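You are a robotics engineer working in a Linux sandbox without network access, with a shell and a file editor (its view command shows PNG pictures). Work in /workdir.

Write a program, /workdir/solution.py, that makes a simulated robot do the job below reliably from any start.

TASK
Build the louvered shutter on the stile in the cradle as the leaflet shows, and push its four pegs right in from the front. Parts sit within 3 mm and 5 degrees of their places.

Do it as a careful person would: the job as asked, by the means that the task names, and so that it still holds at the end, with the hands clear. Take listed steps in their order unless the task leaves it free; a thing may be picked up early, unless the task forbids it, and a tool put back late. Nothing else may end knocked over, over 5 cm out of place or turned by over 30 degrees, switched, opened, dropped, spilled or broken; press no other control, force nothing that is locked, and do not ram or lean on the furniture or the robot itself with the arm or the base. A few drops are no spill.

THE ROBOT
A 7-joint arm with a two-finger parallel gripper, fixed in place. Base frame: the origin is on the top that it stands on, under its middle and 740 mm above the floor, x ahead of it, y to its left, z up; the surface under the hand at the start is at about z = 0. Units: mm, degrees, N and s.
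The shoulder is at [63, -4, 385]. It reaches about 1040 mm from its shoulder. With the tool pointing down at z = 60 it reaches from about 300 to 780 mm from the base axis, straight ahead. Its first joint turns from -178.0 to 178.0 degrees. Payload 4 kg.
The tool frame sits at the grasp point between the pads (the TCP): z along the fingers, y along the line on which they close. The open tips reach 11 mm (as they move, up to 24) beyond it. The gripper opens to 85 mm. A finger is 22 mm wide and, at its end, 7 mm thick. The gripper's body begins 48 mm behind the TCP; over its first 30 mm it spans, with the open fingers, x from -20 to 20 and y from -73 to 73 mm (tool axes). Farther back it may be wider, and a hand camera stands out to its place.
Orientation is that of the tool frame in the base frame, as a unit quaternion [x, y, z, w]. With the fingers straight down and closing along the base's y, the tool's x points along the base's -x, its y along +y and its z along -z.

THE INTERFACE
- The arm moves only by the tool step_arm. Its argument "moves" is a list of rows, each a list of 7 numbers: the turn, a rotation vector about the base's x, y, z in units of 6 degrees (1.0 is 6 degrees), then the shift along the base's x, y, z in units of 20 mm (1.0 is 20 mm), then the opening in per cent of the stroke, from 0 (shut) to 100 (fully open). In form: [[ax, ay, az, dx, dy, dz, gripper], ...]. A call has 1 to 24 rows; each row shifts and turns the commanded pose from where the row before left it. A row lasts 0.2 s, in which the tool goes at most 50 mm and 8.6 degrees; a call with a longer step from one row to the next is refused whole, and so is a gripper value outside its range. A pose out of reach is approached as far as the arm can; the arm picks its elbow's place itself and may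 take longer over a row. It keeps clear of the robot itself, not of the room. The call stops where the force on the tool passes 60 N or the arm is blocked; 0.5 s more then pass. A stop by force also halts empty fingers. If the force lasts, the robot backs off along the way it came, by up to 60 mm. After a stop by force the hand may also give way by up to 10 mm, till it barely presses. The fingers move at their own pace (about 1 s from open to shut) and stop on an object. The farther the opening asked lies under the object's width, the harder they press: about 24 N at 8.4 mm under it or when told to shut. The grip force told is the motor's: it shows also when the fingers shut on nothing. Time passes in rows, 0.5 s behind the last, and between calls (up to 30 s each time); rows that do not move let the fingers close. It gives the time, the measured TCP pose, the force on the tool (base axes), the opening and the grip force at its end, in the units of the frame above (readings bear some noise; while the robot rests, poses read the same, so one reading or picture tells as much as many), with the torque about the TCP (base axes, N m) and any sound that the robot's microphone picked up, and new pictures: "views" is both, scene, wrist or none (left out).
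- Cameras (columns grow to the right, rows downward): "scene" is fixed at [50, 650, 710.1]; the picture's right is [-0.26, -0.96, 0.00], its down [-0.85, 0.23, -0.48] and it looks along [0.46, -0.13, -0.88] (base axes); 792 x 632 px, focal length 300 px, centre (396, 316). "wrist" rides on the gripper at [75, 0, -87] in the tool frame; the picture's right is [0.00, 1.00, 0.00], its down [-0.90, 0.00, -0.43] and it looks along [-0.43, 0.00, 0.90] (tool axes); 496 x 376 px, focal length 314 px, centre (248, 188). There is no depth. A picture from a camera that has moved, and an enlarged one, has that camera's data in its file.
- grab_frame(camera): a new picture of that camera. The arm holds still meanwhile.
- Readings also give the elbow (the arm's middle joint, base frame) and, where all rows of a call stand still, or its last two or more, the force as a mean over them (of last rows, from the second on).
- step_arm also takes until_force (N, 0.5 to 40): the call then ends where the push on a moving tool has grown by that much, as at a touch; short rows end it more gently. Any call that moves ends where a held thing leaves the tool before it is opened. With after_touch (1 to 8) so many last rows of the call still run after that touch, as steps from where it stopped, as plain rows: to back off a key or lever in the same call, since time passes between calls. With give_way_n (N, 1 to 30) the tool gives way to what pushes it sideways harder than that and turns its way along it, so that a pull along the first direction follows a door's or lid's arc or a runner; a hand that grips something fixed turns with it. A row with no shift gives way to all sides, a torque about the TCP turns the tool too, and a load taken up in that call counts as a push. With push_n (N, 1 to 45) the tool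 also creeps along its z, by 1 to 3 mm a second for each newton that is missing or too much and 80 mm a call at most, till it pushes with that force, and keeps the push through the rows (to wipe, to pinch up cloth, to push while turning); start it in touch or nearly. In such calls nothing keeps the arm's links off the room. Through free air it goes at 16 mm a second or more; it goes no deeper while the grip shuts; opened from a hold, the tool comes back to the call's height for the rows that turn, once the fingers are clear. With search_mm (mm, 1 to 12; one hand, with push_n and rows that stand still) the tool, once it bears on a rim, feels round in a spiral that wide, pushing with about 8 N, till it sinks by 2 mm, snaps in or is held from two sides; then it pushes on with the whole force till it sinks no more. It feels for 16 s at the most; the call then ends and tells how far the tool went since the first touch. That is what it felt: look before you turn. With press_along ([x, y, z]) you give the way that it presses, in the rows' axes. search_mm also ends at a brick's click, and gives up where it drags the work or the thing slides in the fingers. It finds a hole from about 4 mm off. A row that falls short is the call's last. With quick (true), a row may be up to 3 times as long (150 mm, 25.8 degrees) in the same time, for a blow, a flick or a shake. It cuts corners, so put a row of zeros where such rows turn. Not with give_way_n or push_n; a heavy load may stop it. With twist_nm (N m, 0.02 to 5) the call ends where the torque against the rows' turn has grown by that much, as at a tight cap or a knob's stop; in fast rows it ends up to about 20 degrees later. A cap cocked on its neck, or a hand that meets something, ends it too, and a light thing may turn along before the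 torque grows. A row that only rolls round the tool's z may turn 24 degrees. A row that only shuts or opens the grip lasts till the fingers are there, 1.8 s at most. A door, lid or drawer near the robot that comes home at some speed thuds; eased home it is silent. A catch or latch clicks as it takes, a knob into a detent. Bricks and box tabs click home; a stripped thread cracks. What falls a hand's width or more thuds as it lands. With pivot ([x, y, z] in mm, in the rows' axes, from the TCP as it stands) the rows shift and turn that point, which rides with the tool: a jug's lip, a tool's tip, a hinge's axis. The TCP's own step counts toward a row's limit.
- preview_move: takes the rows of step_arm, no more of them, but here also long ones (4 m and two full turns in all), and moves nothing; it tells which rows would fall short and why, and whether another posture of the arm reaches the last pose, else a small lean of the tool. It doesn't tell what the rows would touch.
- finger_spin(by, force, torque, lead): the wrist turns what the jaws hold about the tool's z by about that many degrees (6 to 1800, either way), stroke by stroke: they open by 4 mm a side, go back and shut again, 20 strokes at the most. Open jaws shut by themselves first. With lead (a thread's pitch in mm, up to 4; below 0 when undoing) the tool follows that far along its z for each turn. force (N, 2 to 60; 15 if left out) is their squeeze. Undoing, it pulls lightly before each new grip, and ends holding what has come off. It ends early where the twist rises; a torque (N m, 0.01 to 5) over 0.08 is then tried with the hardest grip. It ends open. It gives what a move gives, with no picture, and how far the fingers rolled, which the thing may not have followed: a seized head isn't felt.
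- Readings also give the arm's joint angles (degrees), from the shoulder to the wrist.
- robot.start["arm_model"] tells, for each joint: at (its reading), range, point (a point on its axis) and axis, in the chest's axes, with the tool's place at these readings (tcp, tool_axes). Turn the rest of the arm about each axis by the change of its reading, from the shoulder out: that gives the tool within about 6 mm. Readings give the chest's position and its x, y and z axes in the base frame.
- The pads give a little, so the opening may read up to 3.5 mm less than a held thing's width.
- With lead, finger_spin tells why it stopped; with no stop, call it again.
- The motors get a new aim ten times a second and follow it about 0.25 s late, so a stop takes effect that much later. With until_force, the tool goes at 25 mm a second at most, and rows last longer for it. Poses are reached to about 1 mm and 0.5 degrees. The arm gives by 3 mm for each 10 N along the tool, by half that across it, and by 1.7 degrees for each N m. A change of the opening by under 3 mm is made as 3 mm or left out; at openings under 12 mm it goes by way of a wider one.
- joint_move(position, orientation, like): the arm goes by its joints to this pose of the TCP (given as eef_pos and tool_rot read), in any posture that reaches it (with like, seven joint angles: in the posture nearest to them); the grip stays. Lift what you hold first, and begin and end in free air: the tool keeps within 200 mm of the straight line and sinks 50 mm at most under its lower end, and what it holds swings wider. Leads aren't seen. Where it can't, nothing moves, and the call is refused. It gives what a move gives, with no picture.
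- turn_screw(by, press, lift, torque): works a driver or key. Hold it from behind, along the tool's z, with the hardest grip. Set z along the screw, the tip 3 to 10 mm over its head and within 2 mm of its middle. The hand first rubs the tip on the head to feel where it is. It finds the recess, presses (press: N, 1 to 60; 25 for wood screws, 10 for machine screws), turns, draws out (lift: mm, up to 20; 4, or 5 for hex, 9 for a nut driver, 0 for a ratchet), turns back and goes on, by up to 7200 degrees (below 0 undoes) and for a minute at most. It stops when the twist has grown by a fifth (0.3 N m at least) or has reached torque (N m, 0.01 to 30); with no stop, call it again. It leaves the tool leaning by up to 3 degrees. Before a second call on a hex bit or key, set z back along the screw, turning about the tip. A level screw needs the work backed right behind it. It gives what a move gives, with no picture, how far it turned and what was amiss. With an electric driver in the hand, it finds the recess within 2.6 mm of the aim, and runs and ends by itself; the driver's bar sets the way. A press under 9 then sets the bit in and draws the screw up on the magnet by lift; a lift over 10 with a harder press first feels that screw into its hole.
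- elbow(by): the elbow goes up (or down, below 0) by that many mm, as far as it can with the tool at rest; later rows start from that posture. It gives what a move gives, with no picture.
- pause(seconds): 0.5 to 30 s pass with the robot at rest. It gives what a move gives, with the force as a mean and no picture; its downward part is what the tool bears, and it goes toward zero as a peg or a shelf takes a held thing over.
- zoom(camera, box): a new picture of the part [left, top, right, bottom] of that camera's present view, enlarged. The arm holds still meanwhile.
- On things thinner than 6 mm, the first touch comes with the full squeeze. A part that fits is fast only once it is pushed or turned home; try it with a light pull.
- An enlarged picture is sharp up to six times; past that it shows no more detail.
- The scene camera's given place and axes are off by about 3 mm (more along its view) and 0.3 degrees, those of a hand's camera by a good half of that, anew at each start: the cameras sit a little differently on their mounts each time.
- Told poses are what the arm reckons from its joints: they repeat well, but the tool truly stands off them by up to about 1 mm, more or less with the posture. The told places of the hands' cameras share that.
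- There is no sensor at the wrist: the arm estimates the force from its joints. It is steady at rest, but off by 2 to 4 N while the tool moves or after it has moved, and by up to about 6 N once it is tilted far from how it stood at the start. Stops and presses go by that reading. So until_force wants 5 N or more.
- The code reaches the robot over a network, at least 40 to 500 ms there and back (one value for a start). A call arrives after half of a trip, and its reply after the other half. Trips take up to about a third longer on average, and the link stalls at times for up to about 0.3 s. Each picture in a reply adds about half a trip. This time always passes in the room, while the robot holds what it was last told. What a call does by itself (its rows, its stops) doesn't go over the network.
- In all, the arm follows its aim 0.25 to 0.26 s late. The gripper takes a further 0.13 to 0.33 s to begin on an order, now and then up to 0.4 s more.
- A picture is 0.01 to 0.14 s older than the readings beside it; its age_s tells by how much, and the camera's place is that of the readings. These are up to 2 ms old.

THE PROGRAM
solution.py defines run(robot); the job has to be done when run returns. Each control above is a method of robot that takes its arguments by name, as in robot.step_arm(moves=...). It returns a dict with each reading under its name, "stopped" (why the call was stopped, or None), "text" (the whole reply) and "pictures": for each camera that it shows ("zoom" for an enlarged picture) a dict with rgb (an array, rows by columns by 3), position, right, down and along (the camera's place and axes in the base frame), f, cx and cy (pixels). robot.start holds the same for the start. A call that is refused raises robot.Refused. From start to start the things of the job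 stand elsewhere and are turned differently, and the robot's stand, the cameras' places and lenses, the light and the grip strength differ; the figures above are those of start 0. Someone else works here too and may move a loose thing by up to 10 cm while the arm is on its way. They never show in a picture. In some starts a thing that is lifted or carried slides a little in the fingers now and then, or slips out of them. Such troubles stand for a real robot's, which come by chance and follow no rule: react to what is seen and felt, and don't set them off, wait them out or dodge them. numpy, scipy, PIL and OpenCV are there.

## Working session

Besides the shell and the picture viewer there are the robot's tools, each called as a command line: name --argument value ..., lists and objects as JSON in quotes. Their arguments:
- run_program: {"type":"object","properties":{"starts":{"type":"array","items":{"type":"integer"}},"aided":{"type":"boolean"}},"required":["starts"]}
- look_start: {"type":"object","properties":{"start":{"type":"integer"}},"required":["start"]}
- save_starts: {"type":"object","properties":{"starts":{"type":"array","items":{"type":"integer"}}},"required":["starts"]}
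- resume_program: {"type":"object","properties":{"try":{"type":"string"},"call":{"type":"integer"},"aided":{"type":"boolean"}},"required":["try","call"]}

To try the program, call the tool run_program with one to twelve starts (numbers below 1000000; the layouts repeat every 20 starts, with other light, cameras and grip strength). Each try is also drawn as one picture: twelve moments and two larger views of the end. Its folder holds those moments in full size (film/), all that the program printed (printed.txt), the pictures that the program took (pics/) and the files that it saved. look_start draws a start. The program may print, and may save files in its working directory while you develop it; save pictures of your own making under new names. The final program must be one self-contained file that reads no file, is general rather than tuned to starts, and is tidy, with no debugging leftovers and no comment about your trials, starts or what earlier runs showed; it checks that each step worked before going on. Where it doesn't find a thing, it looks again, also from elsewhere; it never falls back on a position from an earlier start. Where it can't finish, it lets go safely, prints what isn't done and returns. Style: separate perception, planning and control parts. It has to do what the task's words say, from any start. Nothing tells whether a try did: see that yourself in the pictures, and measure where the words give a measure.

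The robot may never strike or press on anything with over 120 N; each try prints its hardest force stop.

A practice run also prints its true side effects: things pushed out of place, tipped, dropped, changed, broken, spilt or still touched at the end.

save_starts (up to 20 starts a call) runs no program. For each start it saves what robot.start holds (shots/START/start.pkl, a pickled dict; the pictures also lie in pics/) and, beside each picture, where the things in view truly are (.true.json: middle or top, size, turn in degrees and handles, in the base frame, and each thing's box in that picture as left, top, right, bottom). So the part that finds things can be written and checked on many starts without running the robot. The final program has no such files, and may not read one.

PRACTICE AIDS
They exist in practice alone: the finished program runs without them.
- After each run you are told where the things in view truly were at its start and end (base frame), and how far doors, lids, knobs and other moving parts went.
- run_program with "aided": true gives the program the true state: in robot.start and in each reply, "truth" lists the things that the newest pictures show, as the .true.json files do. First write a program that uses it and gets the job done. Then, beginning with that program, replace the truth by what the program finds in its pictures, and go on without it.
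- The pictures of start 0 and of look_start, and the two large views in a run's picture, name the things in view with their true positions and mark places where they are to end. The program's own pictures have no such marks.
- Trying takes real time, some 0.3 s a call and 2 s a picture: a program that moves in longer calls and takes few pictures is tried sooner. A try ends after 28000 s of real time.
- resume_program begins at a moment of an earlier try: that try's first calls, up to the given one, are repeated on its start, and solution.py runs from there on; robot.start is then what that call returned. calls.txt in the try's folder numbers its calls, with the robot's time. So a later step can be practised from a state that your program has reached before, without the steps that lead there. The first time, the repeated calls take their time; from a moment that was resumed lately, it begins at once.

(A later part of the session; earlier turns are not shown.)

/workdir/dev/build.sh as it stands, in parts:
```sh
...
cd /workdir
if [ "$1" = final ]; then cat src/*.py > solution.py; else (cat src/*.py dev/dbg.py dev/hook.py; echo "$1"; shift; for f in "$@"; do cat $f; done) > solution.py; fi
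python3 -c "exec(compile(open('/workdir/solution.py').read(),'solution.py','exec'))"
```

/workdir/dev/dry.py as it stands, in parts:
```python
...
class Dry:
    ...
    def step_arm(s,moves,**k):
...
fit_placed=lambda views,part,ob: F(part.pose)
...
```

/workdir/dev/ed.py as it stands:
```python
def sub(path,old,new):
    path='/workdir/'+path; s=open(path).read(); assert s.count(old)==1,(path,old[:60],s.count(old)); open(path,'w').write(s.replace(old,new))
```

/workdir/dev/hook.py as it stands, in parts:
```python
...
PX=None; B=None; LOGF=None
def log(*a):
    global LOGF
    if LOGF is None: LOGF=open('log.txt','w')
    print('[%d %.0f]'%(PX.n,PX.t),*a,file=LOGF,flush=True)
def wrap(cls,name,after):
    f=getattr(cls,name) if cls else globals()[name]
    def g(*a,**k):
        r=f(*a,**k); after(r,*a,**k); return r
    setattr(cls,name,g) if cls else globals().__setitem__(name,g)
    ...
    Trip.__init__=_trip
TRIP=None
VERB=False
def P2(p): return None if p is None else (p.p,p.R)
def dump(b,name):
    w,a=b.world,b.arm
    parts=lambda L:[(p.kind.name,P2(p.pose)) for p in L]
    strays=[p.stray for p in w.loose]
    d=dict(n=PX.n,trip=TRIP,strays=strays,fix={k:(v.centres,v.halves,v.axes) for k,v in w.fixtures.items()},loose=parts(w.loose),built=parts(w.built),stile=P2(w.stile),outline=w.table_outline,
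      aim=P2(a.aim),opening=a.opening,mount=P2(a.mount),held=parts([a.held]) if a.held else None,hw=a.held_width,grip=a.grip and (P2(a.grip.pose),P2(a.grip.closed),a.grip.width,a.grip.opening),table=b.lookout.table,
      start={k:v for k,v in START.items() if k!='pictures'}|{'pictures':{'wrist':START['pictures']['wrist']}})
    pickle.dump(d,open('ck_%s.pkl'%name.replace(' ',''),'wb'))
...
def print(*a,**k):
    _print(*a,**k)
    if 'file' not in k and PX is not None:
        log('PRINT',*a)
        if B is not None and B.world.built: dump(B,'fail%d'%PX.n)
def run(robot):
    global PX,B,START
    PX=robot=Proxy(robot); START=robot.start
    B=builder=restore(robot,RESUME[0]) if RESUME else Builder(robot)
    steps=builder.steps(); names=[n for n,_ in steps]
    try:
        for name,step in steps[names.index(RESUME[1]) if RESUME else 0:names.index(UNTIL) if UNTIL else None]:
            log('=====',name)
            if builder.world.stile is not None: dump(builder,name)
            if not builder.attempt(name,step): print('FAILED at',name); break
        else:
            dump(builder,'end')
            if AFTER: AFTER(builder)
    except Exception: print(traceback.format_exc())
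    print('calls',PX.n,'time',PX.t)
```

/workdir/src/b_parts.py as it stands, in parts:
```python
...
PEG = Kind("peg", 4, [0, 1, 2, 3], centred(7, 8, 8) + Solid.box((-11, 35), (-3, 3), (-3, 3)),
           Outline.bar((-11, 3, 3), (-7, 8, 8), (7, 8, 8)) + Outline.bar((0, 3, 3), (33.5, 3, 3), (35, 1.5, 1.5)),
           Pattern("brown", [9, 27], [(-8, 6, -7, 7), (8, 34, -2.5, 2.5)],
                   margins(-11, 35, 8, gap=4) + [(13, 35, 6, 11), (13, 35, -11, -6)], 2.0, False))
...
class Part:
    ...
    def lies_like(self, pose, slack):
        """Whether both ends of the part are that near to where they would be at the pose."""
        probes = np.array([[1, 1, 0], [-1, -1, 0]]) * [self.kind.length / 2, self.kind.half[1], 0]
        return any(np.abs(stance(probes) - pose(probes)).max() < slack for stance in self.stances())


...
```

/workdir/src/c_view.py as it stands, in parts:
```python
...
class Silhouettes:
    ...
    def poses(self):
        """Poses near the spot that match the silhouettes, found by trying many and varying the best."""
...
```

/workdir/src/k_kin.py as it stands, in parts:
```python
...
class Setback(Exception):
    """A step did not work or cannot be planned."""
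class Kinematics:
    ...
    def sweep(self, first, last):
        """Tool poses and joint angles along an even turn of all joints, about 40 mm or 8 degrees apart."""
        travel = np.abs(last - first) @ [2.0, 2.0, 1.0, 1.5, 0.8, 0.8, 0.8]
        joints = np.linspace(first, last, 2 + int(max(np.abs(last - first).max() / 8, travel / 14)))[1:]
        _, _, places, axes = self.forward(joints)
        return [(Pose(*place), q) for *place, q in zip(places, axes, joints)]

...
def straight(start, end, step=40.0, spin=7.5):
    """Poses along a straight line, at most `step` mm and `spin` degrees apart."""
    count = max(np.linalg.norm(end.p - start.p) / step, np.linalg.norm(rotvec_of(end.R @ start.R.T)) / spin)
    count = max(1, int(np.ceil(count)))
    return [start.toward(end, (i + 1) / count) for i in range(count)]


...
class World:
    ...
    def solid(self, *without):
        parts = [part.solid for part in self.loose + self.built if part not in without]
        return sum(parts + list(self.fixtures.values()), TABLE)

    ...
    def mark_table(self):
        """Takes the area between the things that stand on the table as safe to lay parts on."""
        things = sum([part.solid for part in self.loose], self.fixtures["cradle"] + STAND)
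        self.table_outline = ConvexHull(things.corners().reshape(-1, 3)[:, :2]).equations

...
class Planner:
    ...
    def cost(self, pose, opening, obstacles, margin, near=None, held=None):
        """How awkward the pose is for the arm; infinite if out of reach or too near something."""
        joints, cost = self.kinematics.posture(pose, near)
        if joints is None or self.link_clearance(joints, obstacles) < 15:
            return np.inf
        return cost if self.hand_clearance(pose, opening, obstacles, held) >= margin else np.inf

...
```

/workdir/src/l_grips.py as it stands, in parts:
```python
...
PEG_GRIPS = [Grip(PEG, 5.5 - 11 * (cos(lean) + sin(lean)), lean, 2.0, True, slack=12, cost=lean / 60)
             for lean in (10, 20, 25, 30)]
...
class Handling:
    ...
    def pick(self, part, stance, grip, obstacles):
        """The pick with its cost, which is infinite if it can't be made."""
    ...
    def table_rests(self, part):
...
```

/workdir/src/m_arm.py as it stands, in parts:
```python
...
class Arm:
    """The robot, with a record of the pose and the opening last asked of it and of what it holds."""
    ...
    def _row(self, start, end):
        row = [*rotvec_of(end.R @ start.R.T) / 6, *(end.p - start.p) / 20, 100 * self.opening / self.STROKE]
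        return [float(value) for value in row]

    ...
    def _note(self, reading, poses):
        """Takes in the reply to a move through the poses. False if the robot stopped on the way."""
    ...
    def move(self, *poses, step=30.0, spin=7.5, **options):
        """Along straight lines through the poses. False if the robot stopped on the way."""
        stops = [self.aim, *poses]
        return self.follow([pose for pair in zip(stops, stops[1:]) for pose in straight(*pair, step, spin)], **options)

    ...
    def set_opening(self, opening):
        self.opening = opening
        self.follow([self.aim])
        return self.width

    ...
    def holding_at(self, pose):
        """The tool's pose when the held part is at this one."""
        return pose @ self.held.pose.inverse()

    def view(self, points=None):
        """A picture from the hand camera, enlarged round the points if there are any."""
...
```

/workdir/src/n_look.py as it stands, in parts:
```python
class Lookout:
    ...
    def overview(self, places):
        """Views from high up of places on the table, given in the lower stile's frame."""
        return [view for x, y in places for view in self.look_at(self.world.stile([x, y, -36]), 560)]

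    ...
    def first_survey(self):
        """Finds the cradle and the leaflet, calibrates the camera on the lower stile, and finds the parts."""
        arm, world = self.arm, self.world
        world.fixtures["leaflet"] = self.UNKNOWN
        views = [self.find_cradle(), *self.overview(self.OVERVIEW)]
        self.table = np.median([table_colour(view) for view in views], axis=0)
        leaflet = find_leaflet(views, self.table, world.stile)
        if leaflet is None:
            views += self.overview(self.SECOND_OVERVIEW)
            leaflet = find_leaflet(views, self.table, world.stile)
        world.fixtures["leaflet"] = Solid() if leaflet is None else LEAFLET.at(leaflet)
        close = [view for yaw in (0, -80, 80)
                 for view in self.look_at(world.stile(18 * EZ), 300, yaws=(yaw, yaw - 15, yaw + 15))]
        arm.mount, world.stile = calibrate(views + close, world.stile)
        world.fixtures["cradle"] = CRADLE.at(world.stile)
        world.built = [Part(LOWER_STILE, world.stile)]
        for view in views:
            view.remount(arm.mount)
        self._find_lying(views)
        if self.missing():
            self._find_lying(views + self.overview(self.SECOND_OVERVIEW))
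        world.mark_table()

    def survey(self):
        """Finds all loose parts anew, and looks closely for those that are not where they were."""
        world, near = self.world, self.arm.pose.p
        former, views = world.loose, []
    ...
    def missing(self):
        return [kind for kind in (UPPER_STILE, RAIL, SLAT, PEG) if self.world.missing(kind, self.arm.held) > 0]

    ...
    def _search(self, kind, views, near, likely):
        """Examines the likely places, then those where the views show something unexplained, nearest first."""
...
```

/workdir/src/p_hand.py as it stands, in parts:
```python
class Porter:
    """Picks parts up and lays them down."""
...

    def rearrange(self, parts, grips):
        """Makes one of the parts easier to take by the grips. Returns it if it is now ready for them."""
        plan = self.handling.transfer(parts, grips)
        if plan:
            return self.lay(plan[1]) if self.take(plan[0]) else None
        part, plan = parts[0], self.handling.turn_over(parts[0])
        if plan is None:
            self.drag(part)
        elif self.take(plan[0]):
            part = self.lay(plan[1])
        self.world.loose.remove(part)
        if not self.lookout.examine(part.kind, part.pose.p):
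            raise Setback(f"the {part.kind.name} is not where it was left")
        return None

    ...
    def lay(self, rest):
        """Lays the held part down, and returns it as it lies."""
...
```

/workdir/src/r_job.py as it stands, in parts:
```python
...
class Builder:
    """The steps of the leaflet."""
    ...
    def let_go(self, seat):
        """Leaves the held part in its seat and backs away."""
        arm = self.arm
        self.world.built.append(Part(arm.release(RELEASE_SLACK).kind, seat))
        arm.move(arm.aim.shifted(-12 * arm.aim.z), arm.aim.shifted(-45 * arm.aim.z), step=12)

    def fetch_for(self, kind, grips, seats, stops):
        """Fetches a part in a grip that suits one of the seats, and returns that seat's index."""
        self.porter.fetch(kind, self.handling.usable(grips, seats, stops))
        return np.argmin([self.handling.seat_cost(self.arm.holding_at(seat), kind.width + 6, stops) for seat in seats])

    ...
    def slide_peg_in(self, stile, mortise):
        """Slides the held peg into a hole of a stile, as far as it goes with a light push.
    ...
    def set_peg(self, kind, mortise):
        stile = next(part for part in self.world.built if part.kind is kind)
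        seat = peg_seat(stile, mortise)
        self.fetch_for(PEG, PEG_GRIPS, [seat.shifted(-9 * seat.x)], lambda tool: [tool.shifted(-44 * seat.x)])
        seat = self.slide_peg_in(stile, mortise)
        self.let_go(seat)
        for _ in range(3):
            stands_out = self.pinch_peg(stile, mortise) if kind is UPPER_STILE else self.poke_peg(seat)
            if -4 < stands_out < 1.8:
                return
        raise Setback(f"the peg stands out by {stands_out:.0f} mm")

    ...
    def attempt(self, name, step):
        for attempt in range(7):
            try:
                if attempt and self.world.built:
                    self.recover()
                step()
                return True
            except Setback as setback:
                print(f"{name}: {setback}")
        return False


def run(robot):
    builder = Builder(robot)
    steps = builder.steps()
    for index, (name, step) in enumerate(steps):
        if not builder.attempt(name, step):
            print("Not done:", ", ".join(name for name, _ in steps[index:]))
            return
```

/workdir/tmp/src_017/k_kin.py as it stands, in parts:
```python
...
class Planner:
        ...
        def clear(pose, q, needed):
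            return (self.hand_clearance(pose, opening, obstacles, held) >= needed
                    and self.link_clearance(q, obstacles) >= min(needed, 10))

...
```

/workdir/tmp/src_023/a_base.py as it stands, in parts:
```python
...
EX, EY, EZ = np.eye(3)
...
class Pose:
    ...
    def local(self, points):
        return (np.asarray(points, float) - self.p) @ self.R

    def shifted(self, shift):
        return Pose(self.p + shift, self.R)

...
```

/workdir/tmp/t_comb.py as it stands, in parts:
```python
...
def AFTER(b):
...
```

```bash
cd /workdir && python3 - <<'E'
exec(open('dev/ed.py').read())
sub('src/r_job.py','''        self.fetch_for(PEG, PEG_GRIPS, [seat.shifted(-9 * seat.x)], lambda tool: [tool.shifted(-44 * seat.x)])
        seat = self.slide_peg_in(stile, mortise)
        self.let_go(seat)
''','''        if not self.world.built[-1].lies_like(seat, 6):
            self.fetch_for(PEG, PEG_GRIPS, [seat.shifted(-9 * seat.x)], lambda tool: [tool.shifted(-44 * seat.x)])
            self.let_go(self.slide_peg_in(stile, mortise))
        seat = self.world.built[-1].pose
''')
sub('src/r_job.py','''        return False


def run(robot):
    builder = Builder(robot)
    steps = builder.steps()
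    for index, (name, step) in enumerate(steps):
        if not builder.attempt(name, step):
            print("Not done:", ", ".join(name for name, _ in steps[index:]))
            return
''','''        return False

    def withdraw(self):
        """Lays down whatever the hand still holds, and takes the hand well clear."""
        arm = self.arm
        try:
            if arm.held is not None:
                self.porter.put_aside()
        except Setback as setback:
            print(f"letting go: {setback}")
        if not (self.world.built and self.lookout.overview([(0, -100)])):
            arm.move(arm.aim.shifted(60 * EZ))


def run(robot):
    builder = Builder(robot)
    steps = builder.steps()
    while steps and builder.attempt(*steps[0]):
        steps.pop(0)
    builder.withdraw()
    print("Not done: " + ", ".join(name for name, _ in steps) if steps else "The shutter is built and pegged.")
''')
sub('src/p_hand.py','''    def rearrange(''','''    def put_aside(self):
        """Lays the held part on the nearest free place, or lets it go from as low as the hand gets."""
        arm, obstacles = self.arm, self.world.solid()
        rests = self.handling.table_rests(arm.carried)
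        for rest in (rest.shifted(lift * EZ) for lift in (0, 15, 30, 45) for rest in rests):
            if np.isfinite(self.handling.planner.cost(arm.holding_at(rest), arm.width + 8, obstacles, 2.0)):
                return self.lay(rest)
        raise Setback(f"no place to lay the {arm.held.kind.name} down")

    def rearrange(''')
sub('src/n_look.py','''        world.mark_table()

''','''        world.mark_table()
        for kind in self.missing():
            self._search(kind, views, world.stile.p, [])

''')
sub('dev/hook.py','''        else:
            dump(builder,'end')
            if AFTER: AFTER(builder)
''','''        else:
            dump(builder,'end')
            if AFTER: AFTER(builder)
        if not UNTIL: builder.withdraw()
''')
sub('dev/hook.py','''TRIP=None
''','''    def _chk(r,s,seat):
        part=s.world.built[-1]
        if part.kind is not PEG: log('check'); fit_placed([s.arm.view()],part,s.world.solid(part))
    if 'CHECK' in globals(): wrap(Builder,'let_go',_chk)
    _fs=find_stray
    def find_stray(views,kind,table,spot,known,ground):
        S=lambda x:(x.centres,x.halves,x.axes)
        pickle.dump(dict(views=[(v.rgb.astype(np.uint8),P2(v.camera),v.f,v.centre,v.clear.astype(np.uint8)) for v in views],kind=kind.name,table=table,spot=spot,known=S(known),ground=S(ground)),open('stray%d.pkl'%PX.n,'wb'))
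        return _fs(views,kind,table,spot,known,ground)
TRIP=None
''')
E
cat > dev/inject.py <<'E'
# practice only: open the fingers at a random moment of a carry
class Inj: count=None; active=False; rng=None
def _drop(arm,poses):
    Inj.count=None; k=int(Inj.rng.integers(len(poses))); name=arm.held.kind.name; arm.held=None
    stops=[arm.aim,*poses[max(0,k-20):k+2]] if k<=20 else [arm.aim,*poses[:22]]
    stops+= [stops[-1]]*0
    rows=[arm._row(*p) for p in zip(stops,stops[1:])]
    for r in rows[-2:]: r[6]=min(100,(arm.held_width+14)/0.85)
    log('INJECT',name,'at',B.world.stile.local(stops[-1].p).round())
    arm._note(arm.robot.step_arm(moves=rows),stops); arm.move(arm.aim); arm.set_opening(0)
    raise Setback(f'the {name} slipped out of the fingers (injected)')
def _due(arm):
    if Inj.count is None or arm.held is None or not Inj.active: return False
    Inj.count-=1; return Inj.count<0
_follow,_swing,_travel,_take2=Arm.follow,Arm._swing,Arm.travel,Porter.take
def follow(s,poses,**o):
    if not o and _due(s): _drop(s,poses)
    return _follow(s,poses,**o)
def swing(s,pose,joints):
    if _due(s): _drop(s,straight(s.aim,pose,35,7) if np.abs(joints-s.joints).max()<25 else [q for a,b in zip([s.aim]+[p for p,_ in s.planner.kinematics.sweep(s.joints,joints)],[p for p,_ in s.planner.kinematics.sweep(s.joints,joints)]) for q in straight(a,b,45,8)])
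    return _swing(s,pose,joints)
def travel(s,*a):
    Inj.active=True
    try: return _travel(s,*a)
    finally:
        Inj.active=False
        if s.held is not None: Inj.count=None
def take(s,pick):
    if Inj.rng is None: Inj.rng=np.random.default_rng(SEED+int(abs(s.world.stile.p[0]*7+s.world.stile.p[1]*13)))
    ok=_take2(s,pick)
    Inj.count=int(Inj.rng.integers(3)) if ok and Inj.rng.random()<PDROP[pick.part.kind.name]*(0.5 if pick.part.stray else 1) else None
    return ok
Arm.follow,Arm._swing,Arm.travel,Porter.take=follow,swing,travel,take
E
sed -i 's#(cat src/\*.py dev/dbg.py dev/hook.py;#(cat src/*.py dev/dbg.py; echo "$PRE"; cat dev/hook.py;#' dev/build.sh
PRE="CHECK=1" dev/build.sh "SEED=1; PDROP={'slat':0.2,'rail':0.3,'upper stile':0.3,'peg':0.35}" dev/inject.py && (OMP_NUM_THREADS=1 nohup sh -c 'for k in 2 3; do python3 dev/dry.py 0.2 $k $(seq 0 19); done' > tmp/bulk1.txt 2>&1 &)
```

```text
(no output)
```

run_program --starts '[4,7,12,16]'

```text
start 4: the program ran to its end; ended at 3268 s after 1406 calls; force stops 0; side effects: none; picture: runs/026_start4/film.png
truly, at the start (base frame, mm): upper shutter stile middle [286.0, -146.0, 18.0], turned 170.0 degrees; tenoned shutter rail middle [458.0, 602.0, 15.0], turned 102.0 degrees; tenoned shutter rail middle [477.0, 691.0, 15.0], turned 87.0 degrees; louver slat middle [396.0, -47.0, 12.0], turned 87.0 degrees; louver slat middle [479.0, 20.0, 15.0], turned 100.0 degrees; louver slat middle [468.0, 80.0, 15.0], turned 90.0 degrees; louver slat middle [490.0, 144.0, 15.0], turned 94.0 degrees; louver slat middle [476.0, 203.0, 15.0], turned 90.0 degrees; louver slat middle [488.0, 252.0, 15.0], turned 89.0 degrees; louver slat middle [476.0, 324.0, 15.0], turned 85.0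 degrees; louver slat middle [468.0, 380.0, 15.0], turned 90.0 degrees; louver slat middle [467.0, 435.0, 15.0], turned 90.0 degrees; louver slat middle [472.0, 498.0, 15.0], turned 91.0 degrees; square walnut peg middle [226.0, 433.0, 8.0], turned -69.0 degrees; square walnut peg middle [235.0, 631.0, 8.0], turned 113.0 degrees; square walnut peg middle [253.0, 769.0, 8.0], turned -47.0 degrees
truly, at the end (base frame, mm): upper shutter stile middle [321.0, 621.0, 15.0], turned 46.0 degrees; tenoned shutter rail middle [315.0, 88.0, 116.0], turned 91.0 degrees; tenoned shutter rail middle [314.0, 432.0, 116.0], turned 90.0 degrees; louver slat middle [312.0, 127.0, 116.0], turned -55.0 degrees; louver slat middle [315.0, 188.0, 116.0], turned -55.0 degrees; louver slat middle [313.0, 216.0, 116.0], turned -55.0 degrees; louver slat middle [317.0, 160.0, 116.0], turned -55.0 degrees; louver slat middle [312.0, 360.0, 116.0], turned 125.0 degrees; louver slat middle [315.0, 390.0, 116.0], turned -55.0 degrees; louver slat middle [318.0, 248.0, 116.0], turned -55.0 degrees; louver slat middle [316.0, 275.0, 116.0], turned -55.0 degrees; louver slat middle [315.0, 304.0, 116.0], turned -55.0 degrees; louver slat middle [313.0, 331.0, 116.0], turned -55.0 degrees; square walnut peg middle [226.0, 433.0, 8.0], turned -69.0 degrees; square walnut peg middle [337.0, 493.0, 8.0], turned 99.0 degrees; square walnut peg middle [235.0, 631.0, 8.0], turned 113.0 degrees
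rail 1: the rail slipped out of the fingers
rail 2: the rail slipped out of the fingers (injected)
slat 3: the slat slipped out of the fingers (injected)
slat 4: the slat slipped out of the fingers (injected)
slat 4: the slat slipped out of the fingers (injected)
slat 5: the slat slipped out of the fingers (injected)
slat 7: the slat slipped out of the fingers (injected)
slat 9: the slat slipped out of the fingers
slat 9: the slat slipped out of the fingers (injected)
slat 9: the slat slipped out of the fingers (injected)
slat 10: the slat slipped out of the fingers
upper stile: the upper stile has shifted in the fingers
upper stile: the upper stile slipped out of the fingers
upper stile: the upper stile lies badly
upper stile: the upper stile lies badly
upper stile: no way to take the upper stile
upper stile: no way to take the upper stile
upper stile: no way to take the upper stile
FAILED at upper stile
calls 1406 time 3267.9

start 7: the program ran to its end; ended at 2503 s after 1042 calls; force stops 0; side effects: none; picture: runs/026_start7/film.png
truly, at the start (base frame, mm): upper shutter stile middle [141.0, -212.0, 18.0], turned 159.0 degrees; tenoned shutter rail middle [272.0, 545.0, 15.0], turned 84.0 degrees; tenoned shutter rail middle [301.0, 649.0, 15.0], turned 85.0 degrees; louver slat middle [308.0, -90.0, 15.0], turned 93.0 degrees; louver slat middle [335.0, -30.0, 15.0], turned 84.0 degrees; louver slat middle [318.0, 30.0, 15.0], turned 90.0 degrees; louver slat middle [311.0, 100.0, 15.0], turned 90.0 degrees; louver slat middle [327.0, 153.0, 15.0], turned 88.0 degrees; louver slat middle [335.0, 219.0, 15.0], turned 90.0 degrees; louver slat middle [316.0, 269.0, 15.0], turned 91.0 degrees; louver slat middle [304.0, 322.0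, 15.0], turned 86.0 degrees; louver slat middle [307.0, 387.0, 15.0], turned 94.0 degrees; louver slat middle [320.0, 462.0, 15.0], turned 83.0 degrees; square walnut peg middle [153.0, 473.0, 8.0], turned 103.0 degrees; square walnut peg middle [141.0, 539.0, 8.0], turned 87.0 degrees; square walnut peg middle [144.0, 607.0, 8.0], turned -40.0 degrees
truly, at the end (base frame, mm): upper shutter stile middle [165.0, 210.0, 196.0], turned -90.0 degrees; tenoned shutter rail middle [165.0, 38.0, 116.0], turned 90.0 degrees; tenoned shutter rail middle [165.0, 382.0, 116.0], turned 90.0 degrees; louver slat middle [165.0, 282.0, 116.0], turned -55.0 degrees; louver slat middle [165.0, 224.0, 116.0], turned 125.0 degrees; louver slat middle [165.0, 253.0, 116.0], turned 125.0 degrees; louver slat middle [165.0, 340.0, 116.0], turned -55.0 degrees; louver slat middle [165.0, 311.0, 116.0], turned -55.0 degrees; louver slat middle [165.0, 195.0, 116.0], turned -55.0 degrees; louver slat middle [165.0, 137.0, 116.0], turned 125.0 degrees; louver slat middle [165.0, 108.0, 116.0], turned -55.0 degrees; louver slat middle [165.0, 79.0, 116.0], turned -55.0 degrees; louver slat middle [165.0, 166.0, 116.0], turned -55.0 degrees; square walnut peg middle [175.0, 38.0, 37.0], turned 90.0 degrees; square walnut peg middle [175.0, 382.0, 37.0], turned 90.0 degrees; square walnut peg middle [175.0, 39.0, 195.0], turned 90.0 degrees
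rail 1: the rail slipped out of the fingers (injected)
rail 2: the rail slipped out of the fingers (injected)
slat 1: the slat slipped out of the fingers
slat 7: the slat slipped out of the fingers
upper stile: the upper stile is not where it was
upper stile: the upper stile is not where it was
upper stile: the upper stile is not where it was
peg 3: the peg slipped out of the fingers (injected)
peg 3: the peg slipped out of the fingers
peg 4: the peg slipped out of the fingers (injected)
peg 4: no way to take the peg
peg 4: no way to take the peg
peg 4: no peg is to be seen
peg 4: no peg is to be seen
peg 4: no peg is to be seen
peg 4: no way to take the peg
FAILED at peg 4
calls 1042 time 2502.0

start 12: the program ran to its end; ended at 571 s after 233 calls; force stops 0; side effects: none; picture: runs/026_start12/film.png
truly, at the start (base frame, mm): upper shutter stile middle [314.0, -104.0, 18.0], turned -158.0 degrees; tenoned shutter rail middle [462.0, 698.0, 15.0], turned 83.0 degrees; tenoned shutter rail middle [446.0, 785.0, 15.0], turned 80.0 degrees; louver slat middle [351.0, 29.0, 9.0], turned 95.0 degrees; louver slat middle [463.0, 111.0, 15.0], turned 92.0 degrees; louver slat middle [462.0, 179.0, 15.0], turned 90.0 degrees; louver slat middle [453.0, 238.0, 15.0], turned 87.0 degrees; louver slat middle [447.0, 294.0, 15.0], turned 92.0 degrees; louver slat middle [452.0, 362.0, 15.0], turned 94.0 degrees; louver slat middle [464.0, 417.0, 15.0], turned 90.0 degrees; louver slat middle [446.0, 480.0, 15.0], turned 88.0 degrees; louver slat middle [482.0, 540.0, 15.0], turned 87.0 degrees; louver slat middle [463.0, 602.0, 15.0], turned 92.0 degrees; square walnut peg middle [226.0, 530.0, 8.0], turned -27.0 degrees; square walnut peg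 middle [341.0, 588.0, 8.0], turned 97.0 degrees; square walnut peg middle [251.0, 652.0, 8.0], turned 101.0 degrees
truly, at the end (base frame, mm): upper shutter stile middle [314.0, -104.0, 18.0], turned -158.0 degrees; tenoned shutter rail middle [242.0, 260.0, 43.0], turned 77.0 degrees; tenoned shutter rail middle [219.0, 357.0, 35.0], turned 6.0 degrees; louver slat middle [351.0, 29.0, 9.0], turned 95.0 degrees; louver slat middle [463.0, 111.0, 15.0], turned 92.0 degrees; louver slat middle [462.0, 179.0, 15.0], turned 90.0 degrees; louver slat middle [453.0, 238.0, 15.0], turned 87.0 degrees; louver slat middle [447.0, 294.0, 15.0], turned 92.0 degrees; louver slat middle [452.0, 362.0, 15.0], turned 94.0 degrees; louver slat middle [464.0, 417.0, 15.0], turned 90.0 degrees; louver slat middle [446.0, 480.0, 15.0], turned 88.0 degrees; louver slat middle [482.0, 540.0, 15.0], turned 87.0 degrees; louver slat middle [463.0, 602.0, 15.0], turned 92.0 degrees; square walnut peg middle [226.0, 530.0, 8.0], turned -27.0 degrees; square walnut peg middle [341.0, 588.0, 8.0], turned 97.0 degrees; square walnut peg middle [251.0, 652.0, 8.0], turned 101.0 degrees
rail 1: the rail slipped out of the fingers (injected)
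rail 1: the rail slipped out of the fingers (injected)
rail 1: the rail is not where it was
rail 1: no rail is to be seen
rail 1: no rail is to be seen
rail 1: no rail is to be seen
rail 1: no rail is to be seen
FAILED at rail 1
calls 233 time 570.4

start 16: the program ran to its end; ended at 3090 s after 1363 calls; force stops 0; side effects: shutter peg0 on the floor; picture: runs/026_start16/film.png
truly, at the start (base frame, mm): upper shutter stile middle [306.0, -140.0, 18.0], turned 174.0 degrees; tenoned shutter rail middle [448.0, 572.0, 15.0], turned 90.0 degrees; tenoned shutter rail middle [456.0, 704.0, 15.0], turned 62.0 degrees; louver slat middle [460.0, -47.0, 15.0], turned 97.0 degrees; louver slat middle [459.0, 28.0, 15.0], turned 88.0 degrees; louver slat middle [456.0, 81.0, 15.0], turned 92.0 degrees; louver slat middle [468.0, 146.0, 15.0], turned 92.0 degrees; louver slat middle [450.0, 208.0, 15.0], turned 91.0 degrees; louver slat middle [448.0, 265.0, 15.0], turned 85.0 degrees; louver slat middle [465.0, 328.0, 15.0], turned 89.0 degrees; louver slat middle [456.0, 383.0, 15.0], turned 91.0 degrees; louver slat middle [473.0, 435.0, 15.0], turned 92.0 degrees; louver slat middle [477.0, 505.0, 15.0], turned 94.0 degrees; square walnut peg middle [296.0, 498.0, 8.0], turned 6.0 degrees; square walnut peg middle [355.0, 497.0, 8.0], turned 68.0 degrees; square walnut peg middle [314.0, 645.0, 8.0], turned 125.0 degrees
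truly, at the end (base frame, mm): upper shutter stile middle [315.0, 260.0, 196.0], turned -90.0 degrees; tenoned shutter rail middle [314.0, 88.0, 116.0], turned 90.0 degrees; tenoned shutter rail middle [314.0, 432.0, 116.0], turned 90.0 degrees; louver slat middle [315.0, 158.0, 116.0], turned 125.0 degrees; louver slat middle [315.0, 187.0, 116.0], turned 125.0 degrees; louver slat middle [315.0, 129.0, 116.0], turned -55.0 degrees; louver slat middle [315.0, 216.0, 116.0], turned -55.0 degrees; louver slat middle [315.0, 245.0, 116.0], turned -55.0 degrees; louver slat middle [315.0, 274.0, 116.0], turned -55.0 degrees; louver slat middle [315.0, 333.0, 116.0], turned -55.0 degrees; louver slat middle [315.0, 362.0, 116.0], turned 125.0 degrees; louver slat middle [315.0, 303.0, 116.0], turned -55.0 degrees; louver slat middle [315.0, 391.0, 116.0], turned -55.0 degrees; square walnut peg middle [713.0, 501.0, -732.0], turned -132.0 degrees; square walnut peg middle [387.0, 482.0, 8.0], turned 66.0 degrees; square walnut peg middle [325.0, 432.0, 37.0], turned 90.0 degrees
rail 1: the rail slipped out of the fingers (injected)
slat 2: the slat slipped out of the fingers (injected)
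slat 3: the slat slipped out of the fingers (injected)
slat 3: the slat slipped out of the fingers (injected)
slat 6: the slat slipped out of the fingers (injected)
slat 6: the slat is not where it was
peg 1: the peg slipped out of the fingers
peg 3: the peg is not where it was
peg 3: no way to take the peg
peg 3: the peg slipped out of the fingers (injected)
peg 3: no way to take the peg
peg 3: the peg slipped out of the fingers (injected)
peg 3: no way to take the peg
peg 3: no way to take the peg
FAILED at peg 3
calls 1363 time 3089.9
```

```bash
cd /workdir; ls; ls runs | tail -8; wc -l src/*; grep -c . tmp/bulk1.txt; grep -E "LAYOUT|FAILED" tmp/bulk1.txt | head -60; ps aux | grep -c dry.py
```

```text
dev
pics
runs
shots
solution.py
src
start0
tmp
024_start1
024_start2
024_start3
025_start0
026_start12
026_start16
026_start4
026_start7
   228 src/a_base.py
   207 src/b_parts.py
   387 src/c_view.py
   314 src/k_kin.py
   328 src/l_grips.py
   139 src/m_arm.py
   124 src/n_look.py
   126 src/p_hand.py
   242 src/r_job.py
  2095 total
1128
LAYOUT 0 OK 45s 497
LAYOUT 1 OK 64s 665
LAYOUT 2 OK 41s 530
LAYOUT 3 OK 74s 748
LAYOUT 4 OK 51s 541
LAYOUT 5 OK 55s 614
LAYOUT 6 OK 53s 565
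LAYOUT 7 OK 46s 531
LAYOUT 8 FAILED slat 8 57s 407
LAYOUT 9 FAILED upper stile 61s 404
LAYOUT 10 OK 43s 590
LAYOUT 11 OK 52s 539
LAYOUT 12 OK 66s 669
LAYOUT 13 OK 56s 476
LAYOUT 14 OK 66s 643
LAYOUT 15 OK 41s 548
LAYOUT 16 OK 56s 637
LAYOUT 17 OK 43s 471
LAYOUT 18 OK 45s 458
LAYOUT 19 OK 58s 528
LAYOUT 0 OK 53s 538
LAYOUT 1 OK 63s 583
LAYOUT 2 FAILED peg 2 49s 525
LAYOUT 3 OK 44s 566
LAYOUT 4 OK 82s 833
LAYOUT 5 OK 54s 549
LAYOUT 6 OK 59s 661
LAYOUT 7 OK 59s 622
LAYOUT 8 OK 69s 722
LAYOUT 9 FAILED peg 4 67s 551
LAYOUT 10 FAILED slat 6 35s 271
LAYOUT 11 FAILED slat 4 31s 233
LAYOUT 12 OK 70s 719
LAYOUT 13 OK 51s 546
LAYOUT 14 OK 54s 544
LAYOUT 15 OK 34s 433
LAYOUT 16 OK 46s 555
LAYOUT 17 OK 45s 542
LAYOUT 18 OK 39s 503
LAYOUT 19 OK 48s 574
1
```

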